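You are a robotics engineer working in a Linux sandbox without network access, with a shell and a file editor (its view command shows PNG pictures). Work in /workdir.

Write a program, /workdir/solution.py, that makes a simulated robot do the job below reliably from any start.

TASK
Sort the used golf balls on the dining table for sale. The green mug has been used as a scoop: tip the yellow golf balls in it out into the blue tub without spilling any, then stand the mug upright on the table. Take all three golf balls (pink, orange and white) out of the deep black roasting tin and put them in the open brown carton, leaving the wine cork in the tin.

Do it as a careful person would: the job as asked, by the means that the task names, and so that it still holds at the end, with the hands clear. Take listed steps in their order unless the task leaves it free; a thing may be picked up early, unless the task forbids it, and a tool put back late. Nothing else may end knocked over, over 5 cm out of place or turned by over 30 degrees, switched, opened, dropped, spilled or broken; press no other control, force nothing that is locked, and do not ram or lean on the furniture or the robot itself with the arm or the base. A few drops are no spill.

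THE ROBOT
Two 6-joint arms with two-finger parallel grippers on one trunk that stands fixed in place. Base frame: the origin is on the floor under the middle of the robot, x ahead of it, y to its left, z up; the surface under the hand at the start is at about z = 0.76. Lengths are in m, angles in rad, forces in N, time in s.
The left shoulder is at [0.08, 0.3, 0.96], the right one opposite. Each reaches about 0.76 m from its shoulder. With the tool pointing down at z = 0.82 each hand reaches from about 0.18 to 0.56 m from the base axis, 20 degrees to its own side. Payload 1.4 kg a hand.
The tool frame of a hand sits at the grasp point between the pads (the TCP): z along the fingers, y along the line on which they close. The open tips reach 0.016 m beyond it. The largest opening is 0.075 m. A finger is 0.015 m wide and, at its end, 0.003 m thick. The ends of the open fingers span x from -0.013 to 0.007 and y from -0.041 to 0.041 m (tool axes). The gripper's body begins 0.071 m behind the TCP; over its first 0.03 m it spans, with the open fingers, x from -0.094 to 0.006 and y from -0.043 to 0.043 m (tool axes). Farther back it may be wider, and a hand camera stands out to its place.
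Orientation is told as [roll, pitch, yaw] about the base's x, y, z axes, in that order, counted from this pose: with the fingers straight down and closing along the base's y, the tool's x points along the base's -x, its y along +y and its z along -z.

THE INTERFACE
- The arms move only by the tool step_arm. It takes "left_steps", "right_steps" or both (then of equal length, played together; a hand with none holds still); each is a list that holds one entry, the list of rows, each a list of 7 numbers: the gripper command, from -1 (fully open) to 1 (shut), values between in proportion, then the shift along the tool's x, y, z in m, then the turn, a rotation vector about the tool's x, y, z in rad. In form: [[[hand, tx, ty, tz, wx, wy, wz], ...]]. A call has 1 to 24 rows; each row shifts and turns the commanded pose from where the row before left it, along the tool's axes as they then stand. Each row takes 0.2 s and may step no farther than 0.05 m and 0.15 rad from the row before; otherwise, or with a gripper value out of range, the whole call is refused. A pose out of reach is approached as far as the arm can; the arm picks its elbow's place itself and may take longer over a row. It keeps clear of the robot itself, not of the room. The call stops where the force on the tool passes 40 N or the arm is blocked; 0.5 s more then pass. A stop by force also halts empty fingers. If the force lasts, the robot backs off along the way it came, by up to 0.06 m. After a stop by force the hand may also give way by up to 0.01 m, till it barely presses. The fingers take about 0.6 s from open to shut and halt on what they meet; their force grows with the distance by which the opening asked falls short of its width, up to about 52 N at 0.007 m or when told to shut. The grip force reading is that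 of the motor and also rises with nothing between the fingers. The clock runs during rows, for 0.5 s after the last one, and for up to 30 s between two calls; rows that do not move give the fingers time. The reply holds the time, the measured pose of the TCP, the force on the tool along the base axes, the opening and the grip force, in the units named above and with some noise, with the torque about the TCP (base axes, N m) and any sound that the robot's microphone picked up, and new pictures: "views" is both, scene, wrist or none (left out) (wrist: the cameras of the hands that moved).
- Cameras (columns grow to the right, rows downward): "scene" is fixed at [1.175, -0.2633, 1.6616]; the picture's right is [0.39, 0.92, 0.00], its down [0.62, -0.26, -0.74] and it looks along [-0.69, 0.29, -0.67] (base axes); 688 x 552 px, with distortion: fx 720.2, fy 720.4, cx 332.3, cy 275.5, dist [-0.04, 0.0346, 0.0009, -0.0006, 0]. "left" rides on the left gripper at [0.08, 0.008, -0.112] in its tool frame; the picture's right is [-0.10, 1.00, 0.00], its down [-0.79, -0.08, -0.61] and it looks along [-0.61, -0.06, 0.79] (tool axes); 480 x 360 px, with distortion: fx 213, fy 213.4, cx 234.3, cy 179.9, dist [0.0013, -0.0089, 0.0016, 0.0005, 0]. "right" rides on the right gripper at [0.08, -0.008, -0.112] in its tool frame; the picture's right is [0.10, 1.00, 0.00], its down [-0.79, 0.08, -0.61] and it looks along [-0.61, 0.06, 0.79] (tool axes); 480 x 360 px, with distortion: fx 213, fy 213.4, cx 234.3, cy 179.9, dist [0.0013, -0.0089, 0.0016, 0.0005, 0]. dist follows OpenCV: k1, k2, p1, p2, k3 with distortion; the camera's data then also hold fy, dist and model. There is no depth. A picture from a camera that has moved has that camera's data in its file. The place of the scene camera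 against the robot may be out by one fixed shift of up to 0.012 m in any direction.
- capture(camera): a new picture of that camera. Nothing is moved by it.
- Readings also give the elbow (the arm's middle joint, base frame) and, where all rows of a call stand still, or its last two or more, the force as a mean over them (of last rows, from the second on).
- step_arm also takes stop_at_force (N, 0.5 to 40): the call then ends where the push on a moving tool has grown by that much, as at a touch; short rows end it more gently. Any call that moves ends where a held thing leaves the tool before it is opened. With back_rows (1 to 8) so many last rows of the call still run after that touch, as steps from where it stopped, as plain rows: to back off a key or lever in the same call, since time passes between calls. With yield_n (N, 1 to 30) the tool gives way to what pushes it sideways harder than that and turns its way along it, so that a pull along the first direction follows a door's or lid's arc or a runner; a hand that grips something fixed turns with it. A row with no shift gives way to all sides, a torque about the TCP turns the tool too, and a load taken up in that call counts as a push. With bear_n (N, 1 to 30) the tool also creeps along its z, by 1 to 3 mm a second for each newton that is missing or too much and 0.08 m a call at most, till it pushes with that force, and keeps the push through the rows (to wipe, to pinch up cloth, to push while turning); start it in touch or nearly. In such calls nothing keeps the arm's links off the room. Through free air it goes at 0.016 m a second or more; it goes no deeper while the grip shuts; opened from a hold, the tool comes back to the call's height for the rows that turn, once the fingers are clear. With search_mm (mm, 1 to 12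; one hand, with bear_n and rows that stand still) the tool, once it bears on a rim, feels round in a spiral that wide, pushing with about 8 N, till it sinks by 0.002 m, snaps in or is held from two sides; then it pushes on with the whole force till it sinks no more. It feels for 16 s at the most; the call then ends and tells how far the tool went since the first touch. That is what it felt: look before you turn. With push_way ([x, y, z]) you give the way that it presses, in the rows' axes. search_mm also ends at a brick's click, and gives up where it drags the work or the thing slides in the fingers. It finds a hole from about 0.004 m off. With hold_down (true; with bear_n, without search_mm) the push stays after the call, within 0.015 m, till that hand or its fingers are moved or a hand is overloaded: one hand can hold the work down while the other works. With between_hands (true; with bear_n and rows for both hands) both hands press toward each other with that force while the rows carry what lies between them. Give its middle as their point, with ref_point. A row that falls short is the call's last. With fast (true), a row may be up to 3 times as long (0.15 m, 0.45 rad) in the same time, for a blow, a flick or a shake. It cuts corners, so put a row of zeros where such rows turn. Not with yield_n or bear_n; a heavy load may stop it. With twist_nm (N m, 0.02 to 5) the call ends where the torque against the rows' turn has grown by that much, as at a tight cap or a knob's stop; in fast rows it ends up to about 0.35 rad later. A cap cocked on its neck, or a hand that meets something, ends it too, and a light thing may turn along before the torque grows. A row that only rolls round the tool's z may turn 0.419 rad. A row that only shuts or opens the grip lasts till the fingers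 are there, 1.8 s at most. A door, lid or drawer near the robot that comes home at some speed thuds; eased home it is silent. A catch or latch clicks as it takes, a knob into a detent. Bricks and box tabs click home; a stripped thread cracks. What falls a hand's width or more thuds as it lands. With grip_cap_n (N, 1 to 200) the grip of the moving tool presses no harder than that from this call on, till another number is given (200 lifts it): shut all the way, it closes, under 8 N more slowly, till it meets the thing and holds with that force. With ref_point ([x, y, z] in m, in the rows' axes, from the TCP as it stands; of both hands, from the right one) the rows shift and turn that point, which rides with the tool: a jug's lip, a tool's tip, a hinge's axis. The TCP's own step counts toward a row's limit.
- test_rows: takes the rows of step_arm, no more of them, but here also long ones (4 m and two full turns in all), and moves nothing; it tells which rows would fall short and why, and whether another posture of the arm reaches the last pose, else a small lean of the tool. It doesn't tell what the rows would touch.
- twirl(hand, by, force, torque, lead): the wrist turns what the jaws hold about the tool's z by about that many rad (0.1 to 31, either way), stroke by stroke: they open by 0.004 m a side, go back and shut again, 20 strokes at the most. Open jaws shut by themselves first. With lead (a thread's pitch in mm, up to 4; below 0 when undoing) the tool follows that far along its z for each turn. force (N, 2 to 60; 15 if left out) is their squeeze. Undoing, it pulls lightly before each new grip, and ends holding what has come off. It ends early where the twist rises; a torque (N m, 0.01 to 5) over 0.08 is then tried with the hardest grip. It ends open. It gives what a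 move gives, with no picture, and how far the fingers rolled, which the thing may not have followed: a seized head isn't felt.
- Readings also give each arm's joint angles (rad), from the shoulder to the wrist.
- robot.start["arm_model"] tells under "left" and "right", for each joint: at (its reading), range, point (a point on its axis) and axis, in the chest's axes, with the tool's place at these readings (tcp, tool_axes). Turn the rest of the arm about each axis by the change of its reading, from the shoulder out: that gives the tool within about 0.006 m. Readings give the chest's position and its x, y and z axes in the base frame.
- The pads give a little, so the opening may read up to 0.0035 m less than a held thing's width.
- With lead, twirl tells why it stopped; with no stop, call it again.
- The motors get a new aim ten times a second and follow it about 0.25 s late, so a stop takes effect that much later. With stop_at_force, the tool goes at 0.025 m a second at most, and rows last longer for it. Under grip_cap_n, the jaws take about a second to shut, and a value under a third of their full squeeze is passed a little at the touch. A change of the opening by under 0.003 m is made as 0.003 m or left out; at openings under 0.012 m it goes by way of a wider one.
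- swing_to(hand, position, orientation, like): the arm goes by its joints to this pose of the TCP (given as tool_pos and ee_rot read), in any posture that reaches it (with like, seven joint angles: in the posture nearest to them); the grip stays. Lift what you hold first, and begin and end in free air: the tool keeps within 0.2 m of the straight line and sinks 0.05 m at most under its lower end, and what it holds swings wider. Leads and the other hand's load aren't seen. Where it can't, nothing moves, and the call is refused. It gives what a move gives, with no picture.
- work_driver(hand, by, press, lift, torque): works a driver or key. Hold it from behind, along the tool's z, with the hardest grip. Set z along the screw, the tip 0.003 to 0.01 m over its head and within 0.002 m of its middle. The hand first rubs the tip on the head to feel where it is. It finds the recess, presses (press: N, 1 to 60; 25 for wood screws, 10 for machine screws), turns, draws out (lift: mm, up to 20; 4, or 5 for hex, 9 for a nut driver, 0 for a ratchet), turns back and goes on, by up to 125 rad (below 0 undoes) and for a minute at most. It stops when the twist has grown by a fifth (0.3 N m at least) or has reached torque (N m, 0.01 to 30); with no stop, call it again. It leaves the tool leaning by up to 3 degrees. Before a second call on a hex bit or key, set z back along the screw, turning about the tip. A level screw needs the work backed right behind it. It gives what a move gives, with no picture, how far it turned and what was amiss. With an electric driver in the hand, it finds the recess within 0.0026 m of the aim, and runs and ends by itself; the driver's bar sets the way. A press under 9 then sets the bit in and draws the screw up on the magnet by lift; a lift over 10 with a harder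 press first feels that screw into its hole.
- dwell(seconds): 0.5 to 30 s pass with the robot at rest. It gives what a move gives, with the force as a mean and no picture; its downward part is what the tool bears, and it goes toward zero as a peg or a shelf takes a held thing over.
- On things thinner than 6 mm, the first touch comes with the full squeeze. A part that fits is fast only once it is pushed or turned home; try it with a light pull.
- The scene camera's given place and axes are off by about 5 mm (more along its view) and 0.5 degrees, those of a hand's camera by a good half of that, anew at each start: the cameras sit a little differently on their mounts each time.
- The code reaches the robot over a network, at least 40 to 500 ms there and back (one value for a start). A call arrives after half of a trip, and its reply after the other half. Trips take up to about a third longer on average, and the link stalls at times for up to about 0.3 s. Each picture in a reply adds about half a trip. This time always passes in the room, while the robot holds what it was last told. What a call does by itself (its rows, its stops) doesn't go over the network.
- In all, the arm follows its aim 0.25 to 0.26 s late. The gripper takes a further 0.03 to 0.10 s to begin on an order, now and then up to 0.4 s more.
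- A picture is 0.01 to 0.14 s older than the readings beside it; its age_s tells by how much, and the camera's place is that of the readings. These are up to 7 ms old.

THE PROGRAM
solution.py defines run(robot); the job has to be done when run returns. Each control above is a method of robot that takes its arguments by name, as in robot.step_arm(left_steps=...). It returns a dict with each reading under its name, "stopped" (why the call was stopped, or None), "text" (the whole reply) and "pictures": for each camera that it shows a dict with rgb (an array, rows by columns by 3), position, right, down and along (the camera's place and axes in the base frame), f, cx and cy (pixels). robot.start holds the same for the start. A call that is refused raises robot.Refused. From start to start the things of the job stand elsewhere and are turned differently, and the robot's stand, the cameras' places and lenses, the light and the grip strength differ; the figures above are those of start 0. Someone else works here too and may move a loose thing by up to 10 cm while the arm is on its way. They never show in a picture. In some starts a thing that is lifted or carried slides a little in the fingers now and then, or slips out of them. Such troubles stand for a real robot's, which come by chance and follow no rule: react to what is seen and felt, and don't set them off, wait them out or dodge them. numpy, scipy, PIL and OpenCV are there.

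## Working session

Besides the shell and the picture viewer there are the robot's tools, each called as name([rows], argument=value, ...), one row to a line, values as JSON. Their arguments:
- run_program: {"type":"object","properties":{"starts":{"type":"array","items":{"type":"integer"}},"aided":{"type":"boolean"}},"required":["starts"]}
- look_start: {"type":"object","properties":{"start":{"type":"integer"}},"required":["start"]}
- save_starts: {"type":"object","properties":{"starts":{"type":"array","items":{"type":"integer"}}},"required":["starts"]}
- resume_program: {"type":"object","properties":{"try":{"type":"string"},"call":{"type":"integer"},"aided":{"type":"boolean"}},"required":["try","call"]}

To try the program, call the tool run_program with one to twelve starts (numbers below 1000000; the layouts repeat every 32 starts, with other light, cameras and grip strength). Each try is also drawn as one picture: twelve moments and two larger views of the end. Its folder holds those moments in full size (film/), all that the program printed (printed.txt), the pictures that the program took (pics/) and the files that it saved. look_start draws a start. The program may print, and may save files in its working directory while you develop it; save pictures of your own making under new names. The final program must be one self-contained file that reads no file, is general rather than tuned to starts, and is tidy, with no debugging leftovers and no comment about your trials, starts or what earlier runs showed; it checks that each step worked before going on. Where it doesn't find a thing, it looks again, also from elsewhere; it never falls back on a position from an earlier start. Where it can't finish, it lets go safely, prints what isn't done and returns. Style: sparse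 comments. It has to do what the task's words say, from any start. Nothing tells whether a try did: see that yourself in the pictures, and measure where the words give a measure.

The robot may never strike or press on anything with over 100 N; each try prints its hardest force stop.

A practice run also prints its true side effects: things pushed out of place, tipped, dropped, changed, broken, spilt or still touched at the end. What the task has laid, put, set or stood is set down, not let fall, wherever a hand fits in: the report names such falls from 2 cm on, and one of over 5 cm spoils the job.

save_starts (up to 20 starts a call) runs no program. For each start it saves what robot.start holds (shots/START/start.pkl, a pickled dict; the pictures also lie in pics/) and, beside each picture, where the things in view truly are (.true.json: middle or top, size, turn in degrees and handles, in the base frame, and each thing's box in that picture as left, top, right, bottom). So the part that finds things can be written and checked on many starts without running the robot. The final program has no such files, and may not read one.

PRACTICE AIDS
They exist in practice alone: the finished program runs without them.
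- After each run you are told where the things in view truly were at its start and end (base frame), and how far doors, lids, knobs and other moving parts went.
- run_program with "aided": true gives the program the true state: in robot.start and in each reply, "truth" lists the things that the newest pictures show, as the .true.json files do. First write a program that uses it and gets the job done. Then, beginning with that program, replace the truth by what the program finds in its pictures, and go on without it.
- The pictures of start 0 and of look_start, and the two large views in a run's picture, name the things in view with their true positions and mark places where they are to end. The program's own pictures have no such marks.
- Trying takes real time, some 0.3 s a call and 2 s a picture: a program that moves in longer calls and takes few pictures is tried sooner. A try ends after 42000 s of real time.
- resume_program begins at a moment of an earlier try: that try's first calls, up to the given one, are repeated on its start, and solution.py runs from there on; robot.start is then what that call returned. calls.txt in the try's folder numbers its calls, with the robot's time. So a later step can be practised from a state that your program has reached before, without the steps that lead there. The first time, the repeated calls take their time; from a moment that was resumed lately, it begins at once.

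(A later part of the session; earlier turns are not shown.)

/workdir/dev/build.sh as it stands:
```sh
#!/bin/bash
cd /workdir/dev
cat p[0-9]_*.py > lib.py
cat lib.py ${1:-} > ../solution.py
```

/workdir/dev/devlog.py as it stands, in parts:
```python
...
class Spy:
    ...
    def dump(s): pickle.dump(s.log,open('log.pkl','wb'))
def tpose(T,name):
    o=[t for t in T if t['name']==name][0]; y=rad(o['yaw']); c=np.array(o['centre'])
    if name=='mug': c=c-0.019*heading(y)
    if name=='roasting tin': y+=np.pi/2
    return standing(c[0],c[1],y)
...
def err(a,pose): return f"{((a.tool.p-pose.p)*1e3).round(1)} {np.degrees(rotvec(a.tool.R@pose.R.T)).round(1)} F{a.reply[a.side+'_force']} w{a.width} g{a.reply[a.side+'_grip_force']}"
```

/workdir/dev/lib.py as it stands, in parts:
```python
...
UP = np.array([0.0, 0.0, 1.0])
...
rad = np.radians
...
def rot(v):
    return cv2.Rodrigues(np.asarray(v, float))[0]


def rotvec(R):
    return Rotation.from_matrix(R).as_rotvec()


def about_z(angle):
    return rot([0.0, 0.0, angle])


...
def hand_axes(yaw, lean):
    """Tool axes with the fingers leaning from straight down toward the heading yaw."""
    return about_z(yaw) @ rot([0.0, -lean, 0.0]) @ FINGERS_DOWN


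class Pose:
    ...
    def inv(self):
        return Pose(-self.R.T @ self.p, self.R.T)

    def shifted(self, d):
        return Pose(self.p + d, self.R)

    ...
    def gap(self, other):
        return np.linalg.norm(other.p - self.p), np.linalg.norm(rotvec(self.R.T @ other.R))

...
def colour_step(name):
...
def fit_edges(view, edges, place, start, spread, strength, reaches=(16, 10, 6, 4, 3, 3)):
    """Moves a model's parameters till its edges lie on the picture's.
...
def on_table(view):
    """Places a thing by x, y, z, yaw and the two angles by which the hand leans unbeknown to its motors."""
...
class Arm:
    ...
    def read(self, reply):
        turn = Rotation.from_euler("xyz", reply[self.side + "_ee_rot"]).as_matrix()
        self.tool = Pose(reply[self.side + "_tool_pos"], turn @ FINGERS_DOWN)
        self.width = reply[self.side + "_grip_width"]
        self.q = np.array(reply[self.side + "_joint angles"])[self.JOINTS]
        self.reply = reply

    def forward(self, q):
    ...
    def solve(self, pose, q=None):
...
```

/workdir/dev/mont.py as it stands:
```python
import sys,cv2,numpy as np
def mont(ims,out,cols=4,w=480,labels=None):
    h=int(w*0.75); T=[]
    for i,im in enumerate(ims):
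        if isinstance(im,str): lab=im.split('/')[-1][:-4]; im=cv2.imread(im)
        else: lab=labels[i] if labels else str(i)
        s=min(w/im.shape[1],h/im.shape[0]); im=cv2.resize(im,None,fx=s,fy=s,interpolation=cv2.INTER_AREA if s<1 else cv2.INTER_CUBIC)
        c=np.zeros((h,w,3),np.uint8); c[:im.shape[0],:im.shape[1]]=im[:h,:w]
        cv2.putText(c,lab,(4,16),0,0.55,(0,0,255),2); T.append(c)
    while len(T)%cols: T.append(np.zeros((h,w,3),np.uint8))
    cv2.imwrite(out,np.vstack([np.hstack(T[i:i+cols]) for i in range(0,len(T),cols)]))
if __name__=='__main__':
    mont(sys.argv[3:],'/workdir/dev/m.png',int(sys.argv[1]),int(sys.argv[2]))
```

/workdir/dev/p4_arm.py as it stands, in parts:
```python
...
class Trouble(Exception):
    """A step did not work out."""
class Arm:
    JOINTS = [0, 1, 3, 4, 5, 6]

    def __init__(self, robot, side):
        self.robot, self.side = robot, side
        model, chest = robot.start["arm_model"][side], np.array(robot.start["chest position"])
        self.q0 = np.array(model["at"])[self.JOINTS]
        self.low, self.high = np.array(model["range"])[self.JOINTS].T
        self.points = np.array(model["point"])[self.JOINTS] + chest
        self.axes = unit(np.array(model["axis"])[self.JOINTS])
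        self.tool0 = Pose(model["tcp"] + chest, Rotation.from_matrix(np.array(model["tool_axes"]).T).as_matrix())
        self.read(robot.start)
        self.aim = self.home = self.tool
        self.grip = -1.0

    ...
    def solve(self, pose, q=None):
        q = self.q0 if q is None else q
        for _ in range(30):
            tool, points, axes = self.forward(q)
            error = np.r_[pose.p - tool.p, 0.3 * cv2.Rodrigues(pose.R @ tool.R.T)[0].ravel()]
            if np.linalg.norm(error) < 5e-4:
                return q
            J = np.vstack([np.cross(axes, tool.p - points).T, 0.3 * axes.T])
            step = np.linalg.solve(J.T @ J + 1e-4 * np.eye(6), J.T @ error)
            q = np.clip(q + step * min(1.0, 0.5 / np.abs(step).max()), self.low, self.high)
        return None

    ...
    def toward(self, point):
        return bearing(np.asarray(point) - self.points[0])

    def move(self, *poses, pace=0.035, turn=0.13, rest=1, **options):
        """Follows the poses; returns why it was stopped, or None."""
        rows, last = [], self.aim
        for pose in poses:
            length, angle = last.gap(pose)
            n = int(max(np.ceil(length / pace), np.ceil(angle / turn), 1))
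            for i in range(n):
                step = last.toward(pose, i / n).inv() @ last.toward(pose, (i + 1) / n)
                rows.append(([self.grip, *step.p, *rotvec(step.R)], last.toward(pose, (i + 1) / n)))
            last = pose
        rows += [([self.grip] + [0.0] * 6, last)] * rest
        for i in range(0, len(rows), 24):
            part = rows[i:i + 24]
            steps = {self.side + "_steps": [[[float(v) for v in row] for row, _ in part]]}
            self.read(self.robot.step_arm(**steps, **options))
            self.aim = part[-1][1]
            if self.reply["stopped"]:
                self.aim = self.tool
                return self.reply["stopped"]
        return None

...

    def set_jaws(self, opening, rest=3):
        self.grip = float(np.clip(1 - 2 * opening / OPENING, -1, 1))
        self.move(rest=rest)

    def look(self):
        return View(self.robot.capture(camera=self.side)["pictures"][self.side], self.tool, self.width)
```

```bash
cd /workdir; cat $(ls -d runs/* | tail -1)/printed.txt
```

```text
==== variant 0.067 0.043 55
  tcp in mug [ 0.0672 -0.0002  0.0443]
closed [ 1.2 -0.3  2.1] [-0.1 -0.1 -0. ] F[-3.7, -0.4, 2.7] w0.0138 g51.7
0 rise 0.0021 tcp in mug [66.6  0.5 48.2] rot [-1.3 -3.8 -0.4] 0.93 true [0.523, -0.234, 0.808] 0 [0.76, 0.856] 0.0138
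0.02 rise 0.007 tcp in mug [70.5  0.5 48.1] rot [-0.9 -1.9 -0.6] 0.89 true [0.516, -0.235, 0.81] 3 [0.759, 0.86] 0.0136
0.035 rise 0.012 tcp in mug [72.9  0.7 46.8] rot [-0.7  0.4 -0.7] 0.93 true [0.507, -0.236, 0.812] 5 [0.759, 0.865] 0.0136
0.05 rise 0.0196 tcp in mug [70.7  0.7 47.3] rot [-0.3  1.8 -1.2] 0.94 true [0.5, -0.237, 0.816] 10 [0.758, 0.873] 0.0135
0.07 rise 0.0463 tcp in mug [66.9  0.2 52. ] rot [-0.2 17.9 -1.4] 0.97 true [0.501, -0.236, 0.825] 26 [0.756, 0.893] 0.0136
0.09 rise 0.055 tcp in mug [67.8 -0.1 52.1] rot [-0.1 18.5 -1.5] 0.97 true [0.493, -0.237, 0.831] 30 [0.761, 0.901] 0.0136
0.09 rise 0.0551 tcp in mug [67.8  0.1 52.6] rot [ 0.2 22.5 -1.4] 0.98 true [0.491, -0.237, 0.827] 34 [0.755, 0.899] 0.0136
==== variant 0.067 0.056 55
  tcp in mug [ 0.0679 -0.0016  0.0567]
closed [-0.2 -0.6 -0.4] [-0.1 -0.   0. ] F[-4.5, 1.3, 1.6] w0.0135 g51.6
0 rise -0.0004 tcp in mug [70.1 -0.4 63.5] rot [-1.2 -6.5  0.2] 0.92 true [0.525, -0.233, 0.808] 1 [0.76, 0.856] 0.0135
0.02 rise 0.0047 tcp in mug [68.6 -0.2 64.5] rot [-1.4 -7.6  0. ] 0.92 true [0.517, -0.235, 0.81] 3 [0.759, 0.86] 0.0134
0.035 rise 0.0094 tcp in mug [70.9 -0.4 62.6] rot [-1.1 -5.1 -0. ] 0.96 true [0.507, -0.236, 0.812] 5 [0.759, 0.865] 0.0134
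0.05 rise 0.0145 tcp in mug [72.  -0.4 62. ] rot [-1.  -4.3  0. ] 0.96 true [0.497, -0.238, 0.815] 8 [0.759, 0.871] 0.0134
0.07 rise 0.0349 tcp in mug [70.4 -0.4 62.1] rot [-1.  -4.7 -0. ] 0.92 true [0.499, -0.237, 0.835] 8 [0.78, 0.891] 0.0134
0.09 rise 0.0551 tcp in mug [69.8  0.  61.4] rot [-1.1 -4.5 -0.1] 0.92 true [0.499, -0.237, 0.855] 8 [0.8, 0.911] 0.0134
0.09 rise 0.0551 tcp in mug [69.4 -0.1 61.8] rot [-1.2 -5.  -0.3] 0.94 true [0.499, -0.237, 0.855] 8 [0.8, 0.911] 0.0134
==== variant 0.062 0.068 55
  tcp in mug [ 0.0628 -0.0015  0.067 ]
closed [ 0.4 -0.2 -0.2] [-0.   0.2 -0.3] F[-2.0, -1.4, 1.0] w0.0138 g52.3
0 rise -0.0002 tcp in mug [63.1  0.7 74.6] rot [-1.5 -6.1 -0.3] 0.95 true [0.525, -0.229, 0.808] 0 [0.76, 0.855] 0.0138
0.02 rise 0.0052 tcp in mug [63.1  1.  75.1] rot [-2.  -6.5 -0.5] 0.97 true [0.515, -0.231, 0.81] 3 [0.759, 0.861] 0.0138
0.035 rise 0.009 tcp in mug [64.9  0.1 74.1] rot [-1.6 -5.  -0.7] 0.9 true [0.504, -0.232, 0.812] 6 [0.758, 0.866] 0.0138
0.05 rise 0.0161 tcp in mug [64.9 -0.1 74.2] rot [-1.3 -4.6 -0.7] 0.92 true [0.496, -0.233, 0.817] 8 [0.761, 0.873] 0.0138
0.07 rise 0.0372 tcp in mug [63.5 -0.2 74.4] rot [-1.5 -5.  -1. ] 0.97 true [0.498, -0.232, 0.838] 8 [0.782, 0.894] 0.0138
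0.09 rise 0.0546 tcp in mug [62.1 -0.  73.9] rot [-2.  -5.  -1.2] 0.98 true [0.499, -0.231, 0.855] 8 [0.799, 0.912] 0.0138
0.09 rise 0.0546 tcp in mug [62.  -0.2 74.1] rot [-2.  -5.2 -1.4] 0.98 true [0.499, -0.231, 0.855] 8 [0.799, 0.912] 0.0138
==== variant 0.055 0.078 55
  tcp in mug [0.0563 0.002  0.0756]
closed [-0.1  0.1  0.2] [ 0.1 -0.  -0. ] F[-1.2, -1.8, -0.5] w0.0212 g52.5
0 rise 0.0002 tcp in mug [54.8  1.4 83. ] rot [-0.1 -4.6 -1.1] 0.96 true [0.509, -0.212, 0.807] 0 [0.76, 0.855] 0.0212
0.02 rise 0.0038 tcp in mug [55.   1.3 83.1] rot [ 0.  -4.9 -1.1] 0.99 true [0.501, -0.214, 0.809] 2 [0.759, 0.859] 0.0212
0.035 rise 0.0117 tcp in mug [54.9  0.8 81.2] rot [-0.1  0.3 -1.5] 0.93 true [0.491, -0.215, 0.814] 8 [0.757, 0.871] 0.0212
0.05 rise 0.0255 tcp in mug [55.4  0.2 75. ] rot [ 0.7 16.6 -1.7] 1.0 true [0.483, -0.211, 0.824] 24 [0.755, 0.893] 0.021
0.07 rise 0.0415 tcp in mug [54.3  0.9 64.7] rot [ 1.1 46.7 -0.8] 0.65 true [0.464, -0.205, 0.839] 53 [0.762, 0.916] 0.0204
0.09 rise 0.0611 tcp in mug [54.2  0.7 44.7] rot [ 1.3 46.7 -1.5] 0.6 true [0.466, -0.203, 0.858] 53 [0.781, 0.935] 0.0204
0.09 rise 0.0611 tcp in mug [54.4  0.5 44.9] rot [ 1.4 46.7 -1.8] 0.64 true [0.466, -0.203, 0.858] 53 [0.781, 0.935] 0.0204
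```

```bash
cd /workdir/dev; cat p[0-9]_*.py > lib.py; cat >> dv.py <<'E'
class Fake:
    def __init__(s,st): s.start=st
def aims(log,side):
    A=Arm(Fake(log[0][2]),side); aim=A.aim; out=[]
    for i,(n,kw,o) in enumerate(log):
        if n=='step_arm' and side+'_steps' in kw:
            for r in kw[side+'_steps'][0]: aim=aim@Pose(r[1:4],rot(r[4:7]))
            A.read(o)
            if o['stopped']: aim=A.tool
            out.append((i,aim,A.tool,A.q.copy(),A.width,o))
    return A,out
E
cat > t2.py <<'E'
from dv import *
for run in ('004_start0',):
    log=pickle.load(open(f'../runs/{run}/log.pkl','rb')); A,out=aims(log,'right')
    for i,aim,tool,q,w,o in out:
        qa=A.solve(aim,q); qm=A.solve(tool,q)
        t,P,ax=A.forward(q); com=tool@[-0.04,0,0.045] if run[2]=='5' else tool@[0.0,0,0.055]
        tau=np.cross(ax,com-P)@[0,0,-1]
        print(i,w,'dq',np.degrees(qm-qa).round(1),'tau/N',tau.round(2) if w<.03 else '', o['right_force'])
E
python3 t2.py; cd ..; python3 - <<'E'
import cv2,sys
sys.path.insert(0,'dev')
from mont import mont
g=lambda x:(255*(x/255.)**0.5).astype('uint8')
mont([g(cv2.imread('runs/003_start0/pics/018_right.png')[140:280,160:320]),g(cv2.imread('runs/004_start0/pics/049_right.png')[120:280,160:320]),g(cv2.imread('runs/003_start0/pics/009_right.png')[140:300,260:420])],'dev/m.png',3,600)
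E
```

```text
1 0.075 dq [-0.  -1.5  1.7 -0.4 -0.3 -0.2] tau/N  [-4.2, -0.9, -0.9]
3 0.075 dq [-0.2 -0.8 -0.2  0.4 -0.3  0.4] tau/N  [2.8, 0.5, 0.5]
4 0.075 dq [-0.3 -0.8 -0.2  0.8 -0.4  0.4] tau/N  [1.6, -0.8, 1.5]
6 0.075 dq [ 0.2 -0.7  0.4  0.9  0.4  0.3] tau/N  [-2.6, -0.7, 2.1]
7 0.075 dq [ 0.2 -0.8  0.2  1.1  0.3  0.4] tau/N  [-2.0, -0.2, 2.2]
9 0.075 dq [ 0.  -0.3  0.5  0.4 -0.   0.5] tau/N  [-3.0, -0.6, 2.1]
10 0.075 dq [ 0.  -0.5  0.6  0.4 -0.1  0.6] tau/N  [-2.6, -0.6, 1.5]
12 0.0138 dq [ 0.1 -0.4  0.5  0.2  0.3  0.1] tau/N [ 0.    0.44  0.33  0.23 -0.01  0.  ] [-1.5, -1.3, 2.3]
14 0.0138 dq [ 0.2  1.6  1.2  1.2  0.5 -0. ] tau/N [ 0.    0.43  0.38  0.22 -0.01  0.  ] [0.9, -1.8, -5.8]
16 0.0138 dq [-0.4 -0.3  1.   1.3  1.6  0.1] tau/N [ 0.    0.53  0.4   0.2   0.04 -0.  ] [-3.5, -2.5, -0.3]
17 0.0138 dq [-0.3 -0.1  1.3  2.1  2.2  0.1] tau/N [ 0.    0.53  0.4   0.2   0.04 -0.  ] [-4.0, -2.2, -0.6]
18 0.0138 dq [-0.2  0.4  1.2  3.1  2.1  0.1] tau/N [ 0.    0.53  0.4   0.2   0.04 -0.  ] [-4.9, -2.1, -2.7]
21 0.0138 dq [-0.1  1.2  1.6  3.2 -1.2  0.8] tau/N [ 0.    0.51  0.38  0.16 -0.05  0.02] [-3.7, -2.1, -4.8]
22 0.0138 dq [-0.   1.5  1.5  3.8 -1.4  1. ] tau/N [ 0.    0.52  0.4   0.17 -0.05  0.02] [-1.9, -1.5, -3.9]
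23 0.0138 dq [-0.1  2.4  0.5  4.3 -1.5  0.9] tau/N [ 0.    0.53  0.4   0.18 -0.05  0.02] [4.4, 2.6, -4.0]
26 0.0138 dq [-0.1  0.8  1.3  2.9 -3.5  1.3] tau/N [ 0.    0.5   0.34  0.12 -0.12  0.03] [-4.0, -5.3, -3.0]
27 0.0138 dq [ 0.   1.1  1.2  3.3 -3.4  1.1] tau/N [ 0.    0.51  0.35  0.13 -0.12  0.03] [-6.5, -6.9, -4.1]
28 0.0138 dq [-0.1  1.4  0.2  4.  -3.4  1.1] tau/N [ 0.    0.51  0.36  0.13 -0.12  0.04] [1.2, 1.6, -3.2]
31 0.0138 dq [-0.2  1.2  0.2  3.5 -4.2  1.6] tau/N [ 0.    0.5   0.32  0.1  -0.15  0.04] [-2.3, -4.1, -3.4]
32 0.0138 dq [-0.2  2.1  0.2  3.1 -3.7  1. ] tau/N [ 0.    0.5   0.32  0.1  -0.15  0.04] [-1.4, -2.2, -4.1]
33 0.0138 dq [-0.3  2.5 -0.4  2.9 -3.5  1. ] tau/N [ 0.    0.5   0.32  0.11 -0.15  0.04] [2.9, 2.7, -5.7]
36 0.0138 dq [-0.2  0.6  1.1  2.3 -3.3  1.6] tau/N [ 0.    0.49  0.3   0.09 -0.16  0.04] [-3.1, -4.4, -1.9]
37 0.0138 dq [-0.2  1.2  1.2  1.9 -3.2  0.9] tau/N [ 0.    0.5   0.3   0.09 -0.16  0.04] [-1.8, -3.3, -3.4]
38 0.0138 dq [-0.3  1.7  0.8  2.4 -3.5  1.1] tau/N [ 0.    0.5   0.3   0.09 -0.15  0.04] [-2.3, -4.1, -3.9]
41 0.0138 dq [-0.2  0.8  0.4  2.8 -3.4  1.9] tau/N [ 0.    0.49  0.29  0.08 -0.16  0.04] [-3.1, -3.2, -0.3]
42 0.0138 dq [-0.3  1.7  0.5  1.9 -3.6  1.2] tau/N [ 0.    0.5   0.29  0.09 -0.15  0.04] [1.2, 1.0, -4.1]
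43 0.0138 dq [-0.4  2.4  0.7  2.  -3.2  0.9] tau/N [ 0.    0.49  0.29  0.08 -0.15  0.04] [2.0, 1.7, -3.8]
46 0.0138 dq [-0.2  0.4  0.6  1.3 -3.   0.4] tau/N [ 0.    0.5   0.28  0.09 -0.14  0.03] [-0.6, -0.2, -0.2]
47 0.0138 dq [-0.3  1.   0.6  2.3 -3.   1.4] tau/N [ 0.    0.49  0.28  0.08 -0.14  0.03] [-0.4, -0.2, -1.8]
48 0.0138 dq [-0.3  1.4  0.5  3.5 -2.8  2.2] tau/N [ 0.    0.49  0.28  0.08 -0.14  0.03] [-1.2, -2.0, -2.4]
51 0.0138 dq [ 0.2  2.   0.5  1.3 -1.7  0.5] tau/N [ 0.    0.5   0.34  0.12 -0.13  0.03] [1.2, 2.7, -3.8]
52 0.0138 dq [ 0.   0.  -0.   2.6  1.3 -0.2] tau/N [ 0.    0.53  0.4   0.2   0.04 -0.  ] [2.5, 0.6, -0.6]
53 0.0138 dq [ 0.4  2.1  0.2  2.1 -1.  -0.2] tau/N [ 0.    0.43  0.38  0.22 -0.01 -0.  ] [4.6, 1.1, -3.8]
55 0.0138 dq [ 0.6 -2.1 -0.6 -3.3  0.7  0.2] tau/N [ 0.    0.47  0.36  0.25 -0.01 -0.  ] [-2.9, -0.9, 8.0]
56 0.075 dq [ 0.5 -0.3 -0.  -1.5  0.5  0.2] tau/N  [1.3, 0.6, 0.6]
57 0.075 dq [-0.1  0.8  0.2 -1.3 -0.3 -0. ] tau/N  [4.0, 0.0, -0.9]
```

View /workdir/dev/m.png

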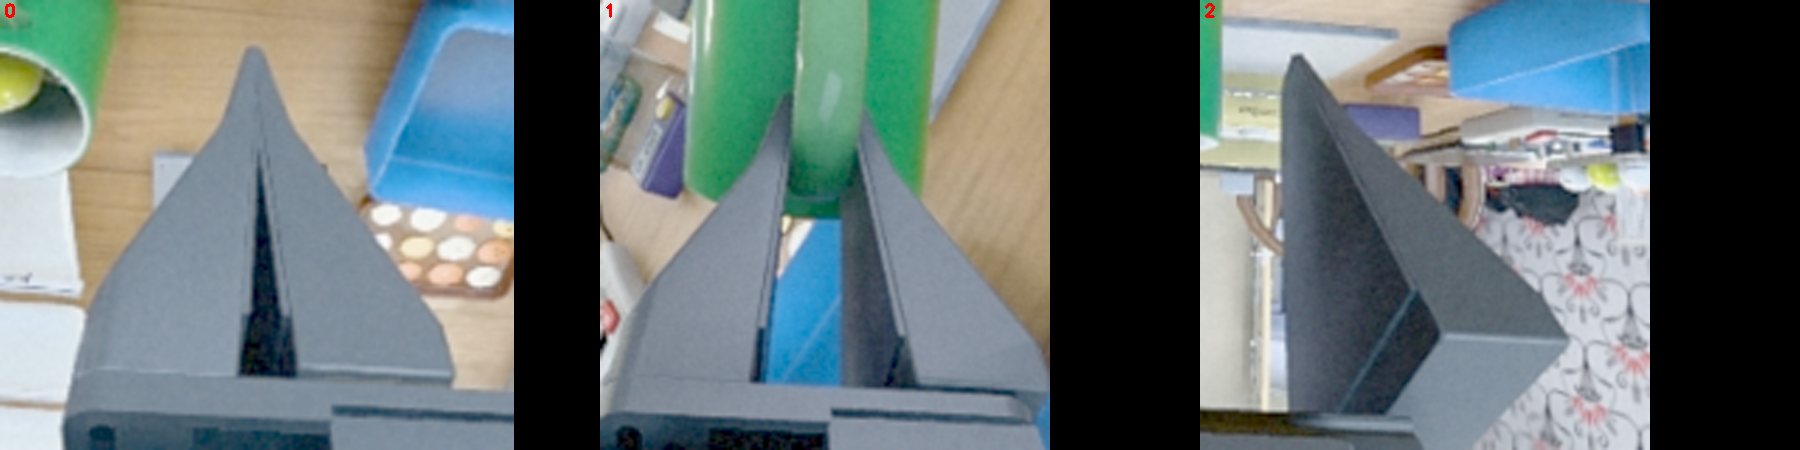

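```bash
cd /workdir/dev; python3 - <<'E'
s=open('p4_arm.py').read()
a=s.index("    def move(self"); b=s.index("    def set_jaws")
s=s[:a]+'''    def command_for(self, q):
        """The pose to ask for so that the soft joints, with their load and friction, come to q."""
        tool, points, axes = self.forward(q)
        sag = np.cross(axes, tool @ self.load_at - points) @ (-self.load * UP) / self.STIFFNESS
        return self.forward(np.clip(q + self.FRICTION * self.sense + self.bias - sag, self.low, self.high))[0]

    def send(self, aims, rest, **options):
        rows, last = [], self.aim
        for aim in aims:
            length, angle = last.gap(aim)
            n = int(max(np.ceil(length / 0.048), np.ceil(angle / 0.145), 1))
            for i in range(n):
                step = last.toward(aim, i / n).inv() @ last.toward(aim, (i + 1) / n)
                rows.append([float(v) for v in (self.grip, *step.p, *rotvec(step.R))])
            last = aim
        rows += [[self.grip] + [0.0] * 6] * rest
        for i in range(0, len(rows), 24):
            self.read(self.robot.step_arm(**{self.side + "_steps": [rows[i:i + 24]]}, **options))
            if self.reply["stopped"]:
                self.aim = self.goal = self.tool
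                self.goal_q, self.sense, self.bias = self.q, np.zeros(6), np.zeros(6)
                return self.reply["stopped"]
        self.aim = last
        return None

    def move(self, *poses, pace=0.035, turn=0.11, rest=1, **options):
        """Goes through the poses in straight lines; returns why it was stopped, or None."""
        postures, last = [self.goal_q], self.goal
        for pose in poses:
            length, angle = last.gap(pose)
            n = int(max(np.ceil(length / pace), np.ceil(angle / turn), 1))
            for i in range(1, n + 1):
                postures.append(self.solve(last.toward(pose, i / n), postures[-1]))
                if postures[-1] is None:
                    raise Trouble("a pose is out of reach")
            last = pose
        aims = []
        for before, q in zip(postures, postures[1:]):
            self.sense = np.clip(self.sense + (q - before) / 0.002, -1, 1)
            aims.append(self.command_for(q))
        self.goal, self.goal_q = last, postures[-1]
        return self.send(aims, rest, **options)

    def trim(self, within=0.002, tries=3):
        """Corrects what the joints still trail behind the goal."""
        for _ in range(tries):
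            length, angle = self.tool.gap(self.goal)
            reached = self.solve(self.tool, self.goal_q)
            if reached is None or (length < within and angle < 10 * within):
                break
            error = self.goal_q - reached
            error[np.abs(error) < 0.0015] = 0.0
            self.sense = np.where(error == 0, self.sense, np.sign(error))
            self.bias = np.clip(self.bias + 0.8 * error, -3 * self.FRICTION - 0.02, 3 * self.FRICTION + 0.02)
            if self.send([self.command_for(self.goal_q)], 1):
                break

    def bear(self, load, at=None, rows=3):
        """Takes up or hands over a load, in N, without moving."""
        self.load_at = self.load_at if at is None else np.array(at, float)
        aims = []
        for self.load in np.linspace(self.load, load, rows + 1)[1:]:
            aims.append(self.command_for(self.goal_q))
        self.send(aims, 0)

'''+s[b:]
s=s.replace("        self.move(rest=rest)\n","        self.send([], rest, **options)\n").replace("def set_jaws(self, opening, rest=3):","def set_jaws(self, opening, rest=3, **options):")
s=s.replace("    JOINTS = [0, 1, 3, 4, 5, 6]\n","""    JOINTS = [0, 1, 3, 4, 5, 6]
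    STIFFNESS = np.array([80.0, 80.0, 80.0, 10.0, 10.0, 10.0])  # N m per rad
    FRICTION = rad([0.15, 0.55, 0.5, 0.25, 0.25, 0.25])  # by how much a moving joint trails
""")
s=s.replace("""        self.aim = self.home = self.tool
""","""        self.aim = self.goal = self.home = self.tool
        self.goal_q, self.sense, self.bias = self.q, np.zeros(6), np.zeros(6)
        self.load, self.load_at = 0.0, np.zeros(3)
""")
s=s.replace("if np.linalg.norm(error) < 5e-4:","if np.linalg.norm(error) < 1e-4:")
open('p4_arm.py','w').write(s)
E
cat > e3.py <<'E'
def run(robot):
    spy=Spy(robot)
    try: exp(spy)
    except Exception: traceback.print_exc()
    spy.dump()
def exp(robot):
    A=Arm(robot,'right'); B=Arm(robot,'left')
    A.move(A.aim.shifted([0,0,.05]))
    def see(mug,s=.03):
        v=A.look(); pl=on_table(v); x0=np.r_[mug.p,mug.yaw,0,0]
        x,met,seen=fit_edges(v,mug_edges,pl,x0,[.02,.02,.002,s,.07,.07],colour_step('green'))
        return Pose(x[:3],about_z(x[3])),rot([-x[4],-x[5],0])
    def tm(): return [t for t in robot.truth if t['name']=='mug'][0]
    for r,z,th in VARIANTS:
        mug=tpose(robot.truth,'mug'); GR=Pose([r,0,z],hand_axes(np.pi,rad(th)))
        for off in ([0.04,0,0.03],[0.012,0,0.008],[0,0,0]):
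            g=mug@GR.shifted(off)
            if off[0]<.03: g=Pose(g.p,back@g.R)
            A.move(g); A.trim(); mug,back=see(mug,.01)
        t=mug.inv()@A.tool.p
        A.set_jaws(0,5,grip_cap_n=200); held=GR.inv()
        A.bear(4.0,held@[0.003,0,.045]); A.move(g.shifted([0,0,.025]),pace=.005,rest=2); e=err(A,A.goal); A.trim(); A.look()
        print('==== variant',r,z,th,'got',(t*1e3).round(1),'lift',e,'tilt',tm()['tilt'],tm()['foot_top_z'][0])
        t0=tm()['tilt']; res=[]
        for cap in (42,34,28,23,19,15,12):
            if t0>14: break
            A.send([],5,grip_cap_n=cap,views='wrist'); res.append((A.reply['right_grip_force'],tm()['tilt']))
            if abs(tm()['tilt']-t0)>6: break
        print('    ',res)
        A.move(g.shifted([0,0,.008]),pace=.005); A.bear(0); A.move(g); A.set_jaws(.075,grip_cap_n=200); A.move(g.shifted([-.04,0,0.03]),views='wrist')
VARIANTS=((.067,.058,55),(.062,.066,55),(.061,.058,55),(.057,.066,55),(.057,.072,55),(.067,.045,55))
E
./build.sh "devlog.py e3.py"; cat > last.sh <<'E'
#!/bin/bash
cd /workdir; for d in $(ls -d runs/* | sort -V | tail -${1:-1}); do echo "## $d"; cat $d/printed.txt; done
E
chmod +x last.sh
```

```text
(no output)
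```

run_program(starts=[0,7], aided=true)

```text
start 0: the program ran to its end; ended at 178 s after 142 calls; force stops 0; side effects: none; picture: runs/006_start0/film.png
truly, at the start (base frame, m): mug middle [0.522, -0.235, 0.807], turned 180.0 degrees; clean-ball tub middle [0.572, 0.028, 0.782], turned 173.0 degrees; muddy golf ball middle [0.543, -0.222, 0.788], turned -77.0 degrees; golf ball middle [0.537, -0.248, 0.822], turned 21.0 degrees; dining table top [0.496, 0.015, 0.76], turned -90.0 degrees; muddy golf ball middle [0.426, 0.215, 0.785], turned -90.0 degrees; sale carton middle [0.421, -0.065, 0.782], turned -90.0 degrees; muddy golf ball middle [0.566, 0.215, 0.785], turned -90.0 degrees; muddy golf ball middle [0.496, 0.215, 0.785], turned -90.0 degrees; roasting tin middle [0.493, 0.215, 0.797], turned -90.0 degrees; wine cork middle [0.606, 0.15, 0.786], turned -90.0 degrees; monoxide detector test button middle [0.666, 0.301, 0.797], slid to -0.0 (shut 0.0, open 0.003); monoxide detector middle [0.699, 0.33, 0.777], turned -90.0 degrees; battery tester middle [0.691, 0.184, 0.777], turned -90.0 degrees; food pouch middle [0.715, -0.295, 0.767]; monoxide detector battery flap middle [0.726, 0.33, 0.798], turned to -0.0 degrees (shut 0.0, open 120.0)
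truly, at the end (base frame, m): mug middle [0.503, -0.247, 0.807], turned -157.0 degrees; clean-ball tub middle [0.572, 0.028, 0.782], turned 173.0 degrees; muddy golf ball middle [0.509, -0.234, 0.788], turned -108.0 degrees; golf ball middle [0.532, -0.246, 0.822], turned 171.0 degrees; dining table top [0.496, 0.015, 0.76], turned -90.0 degrees; muddy golf ball middle [0.426, 0.215, 0.785], turned -90.0 degrees; sale carton middle [0.421, -0.065, 0.782], turned -90.0 degrees; muddy golf ball middle [0.566, 0.215, 0.785], turned -90.0 degrees; muddy golf ball middle [0.496, 0.215, 0.785], turned -90.0 degrees; roasting tin middle [0.493, 0.215, 0.797], turned -90.0 degrees; wine cork middle [0.606, 0.15, 0.786], turned -90.0 degrees; monoxide detector test button middle [0.666, 0.301, 0.797], slid to -0.0 (shut 0.0, open 0.003); food pouch middle [0.715, -0.295, 0.767]; monoxide detector middle [0.699, 0.33, 0.777], turned -90.0 degrees; battery tester middle [0.691, 0.184, 0.777], turned -90.0 degrees; monoxide detector battery flap middle [0.726, 0.33, 0.798], turned to -0.0 degrees (shut 0.0, open 120.0)
truly, parts that move: monoxide detector test button slides from 0 (shut) to 3 (open) mm: -0 at the start, -0 to -0 on the way, -0 at the end; monoxide detector battery flap turns from 0 (shut) to 120 (open) degrees: -0 at the start, -0 to -0 on the way, -0 at the end; label printer balls button slides from 0 (shut) to 3 (open) mm: -0 at the start, -0 to -0 on the way, -0 at the end; label printer wine button slides from 0 (shut) to 3 (open) mm: -0 at the start, -0 to -0 on the way, -0 at the end
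==== variant 0.067 0.058 55 got [67.4  0.1 57.8] lift [ 2.6 -0.9  1.5] [-0.3 -0.6 -0.1] F[-0.3, 0.9, -7.5] w0.0135 g52.4 tilt 1 0.781
     [(51.7, 1), (32.4, 14)]
==== variant 0.062 0.066 55 got [64.3 -2.1 63.5] lift [1.8 1.2 1.3] [ 0.1 -0.6 -0.1] F[-0.7, -1.3, -6.5] w0.0134 g52.0 tilt 0 0.784
     [(51.6, 0), (31.9, 1), (31.3, 1), (21.3, 21)]
==== variant 0.061 0.058 55 got [63.9 -0.1 56.8] lift [-0.8  1.4  3.9] [ 0.1 -0.2 -0.1] F[-0.1, -0.4, -7.0] w0.0129 g52.4 tilt 0 0.784
     [(52.4, 0), (31.8, 0), (31.5, 0), (21.7, 0), (21.3, 1), (17.2, 16)]
==== variant 0.057 0.066 55 got [57.5  2.3 66.5] lift [4.2 0.  1.1] [-0.1 -0.9 -0.2] F[0.1, -0.5, -6.8] w0.0136 g52.0 tilt 1 0.781
     [(52.1, 2), (32.2, 11)]
==== variant 0.057 0.072 55 got [58.5 -0.6 70.6] lift [1.4 1.9 1.2] [ 0.1 -0.7 -0.3] F[-0.4, -0.1, -8.1] w0.0138 g52.0 tilt 0 0.785
     [(52.2, 0), (32.3, 22)]
==== variant 0.067 0.045 55 got [49.9  8.7 68.2] lift [19.2  1.  32.7] [ 0.2 -8.8  0.4] F[3.0, 1.2, -6.4] w0.0135 g52.0 tilt 2 0.781
     [(52.0, 2), (32.2, 19)]

start 7: the program ran to its end; ended at 191 s after 146 calls; force stops 0; side effects: none; picture: runs/006_start7/film.png
truly, at the start (base frame, m): mug middle [0.523, -0.205, 0.807], turned 179.0 degrees; clean-ball tub middle [0.575, 0.056, 0.782], turned -2.0 degrees; muddy golf ball middle [0.544, -0.194, 0.788], turned -78.0 degrees; golf ball middle [0.538, -0.219, 0.822], turned 19.0 degrees; dining table top [0.502, 0.045, 0.76], turned -91.0 degrees; muddy golf ball middle [0.437, 0.247, 0.785], turned -91.0 degrees; sale carton middle [0.425, -0.033, 0.782], turned -91.0 degrees; muddy golf ball middle [0.577, 0.243, 0.785], turned -91.0 degrees; muddy golf ball middle [0.507, 0.245, 0.785], turned -91.0 degrees; roasting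 tin middle [0.504, 0.245, 0.797], turned -91.0 degrees; wine cork middle [0.615, 0.177, 0.786], turned -91.0 degrees; monoxide detector test button middle [0.679, 0.327, 0.797], slid to -0.0 (shut 0.0, open 0.003); monoxide detector middle [0.712, 0.355, 0.777], turned -91.0 degrees; battery tester middle [0.701, 0.209, 0.777], turned -91.0 degrees; food pouch middle [0.714, -0.27, 0.767]; battery tester contact slider middle [0.718, 0.174, 0.801], slid to 0.0 (shut 0.0, open 0.01)
truly, at the end (base frame, m): mug middle [0.503, -0.179, 0.807], turned 171.0 degrees; clean-ball tub middle [0.575, 0.056, 0.782], turned -2.0 degrees; muddy golf ball middle [0.52, -0.17, 0.788], turned -98.0 degrees; golf ball middle [0.522, -0.196, 0.822], turned -180.0 degrees; dining table top [0.502, 0.045, 0.76], turned -91.0 degrees; muddy golf ball middle [0.437, 0.247, 0.785], turned -91.0 degrees; sale carton middle [0.425, -0.033, 0.782], turned -91.0 degrees; muddy golf ball middle [0.577, 0.243, 0.785], turned -91.0 degrees; muddy golf ball middle [0.507, 0.245, 0.785], turned -91.0 degrees; roasting tin middle [0.504, 0.245, 0.797], turned -91.0 degrees; wine cork middle [0.615, 0.177, 0.786], turned -91.0 degrees; monoxide detector test button middle [0.679, 0.327, 0.797], slid to -0.0 (shut 0.0, open 0.003); food pouch middle [0.714, -0.27, 0.767]; monoxide detector middle [0.712, 0.355, 0.777], turned -91.0 degrees; twenty pence coin middle [0.686, 0.011, 0.765], turned 133.0 degrees; battery tester middle [0.701, 0.209, 0.777], turned -91.0 degrees
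truly, parts that move: monoxide detector test button slides from 0 (shut) to 3 (open) mm: -0 at the start, -0 to -0 on the way, -0 at the end; battery tester contact slider slides from 0 (shut) to 10 (open) mm: 0 at the start, 0 to 0 on the way, 0 at the end; label printer balls button slides from 0 (shut) to 3 (open) mm: -0 at the start, -0 to -0 on the way, -0 at the end; label printer wine button slides from 0 (shut) to 3 (open) mm: -0 at the start, -0 to -0 on the way, -0 at the end
==== variant 0.067 0.058 55 got [72.8  0.8 51.3] lift [ 3.1 -1.3  3.2] [ 0.3 -1.1 -0.6] F[-0.7, -0.6, -7.2] w0.0137 g53.4 tilt 17 0.757
     []
==== variant 0.062 0.066 55 got [65.6 -0.6 63.7] lift [4.9 1.4 7. ] [ 0.7 -2.  -0.2] F[0.5, -0.3, -7.1] w0.0133 g53.6 tilt 26 0.756
     []
==== variant 0.061 0.058 55 got [64.   1.8 53.8] lift [1.6 0.1 0.5] [ 0.5 -0.5  0.1] F[0.5, 0.2, -7.1] w0.0123 g54.3 tilt 1 0.784
     [(53.8, 1), (32.8, 1), (26.7, 1), (22.1, 1), (22.4, 1), (17.1, 1), (10.3, 20)]
==== variant 0.057 0.066 55 got [60.7  1.4 60.7] lift [3.1 1.1 2. ] [ 0.5 -0.7  0.1] F[0.1, -0.8, -7.2] w0.0129 g54.1 tilt 9 0.774
     [(54.6, 9), (33.6, 9), (27.7, 9), (21.9, 9), (22.3, 9), (16.5, 9), (11.6, 9)]
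==== variant 0.057 0.072 55 got [56.2 -0.1 69.7] lift [3.6 0.3 1.1] [ 0.2 -0.8  0. ] F[0.7, -0.4, -7.9] w0.0137 g53.8 tilt 20 0.761
     []
==== variant 0.067 0.045 55 got [68.7 -1.2 41. ] lift [6.8 2.5 9.4] [ 1.2 -2.4 -0.4] F[-0.3, -0.9, -6.3] w0.0134 g53.4 tilt 21 0.756
     []
```

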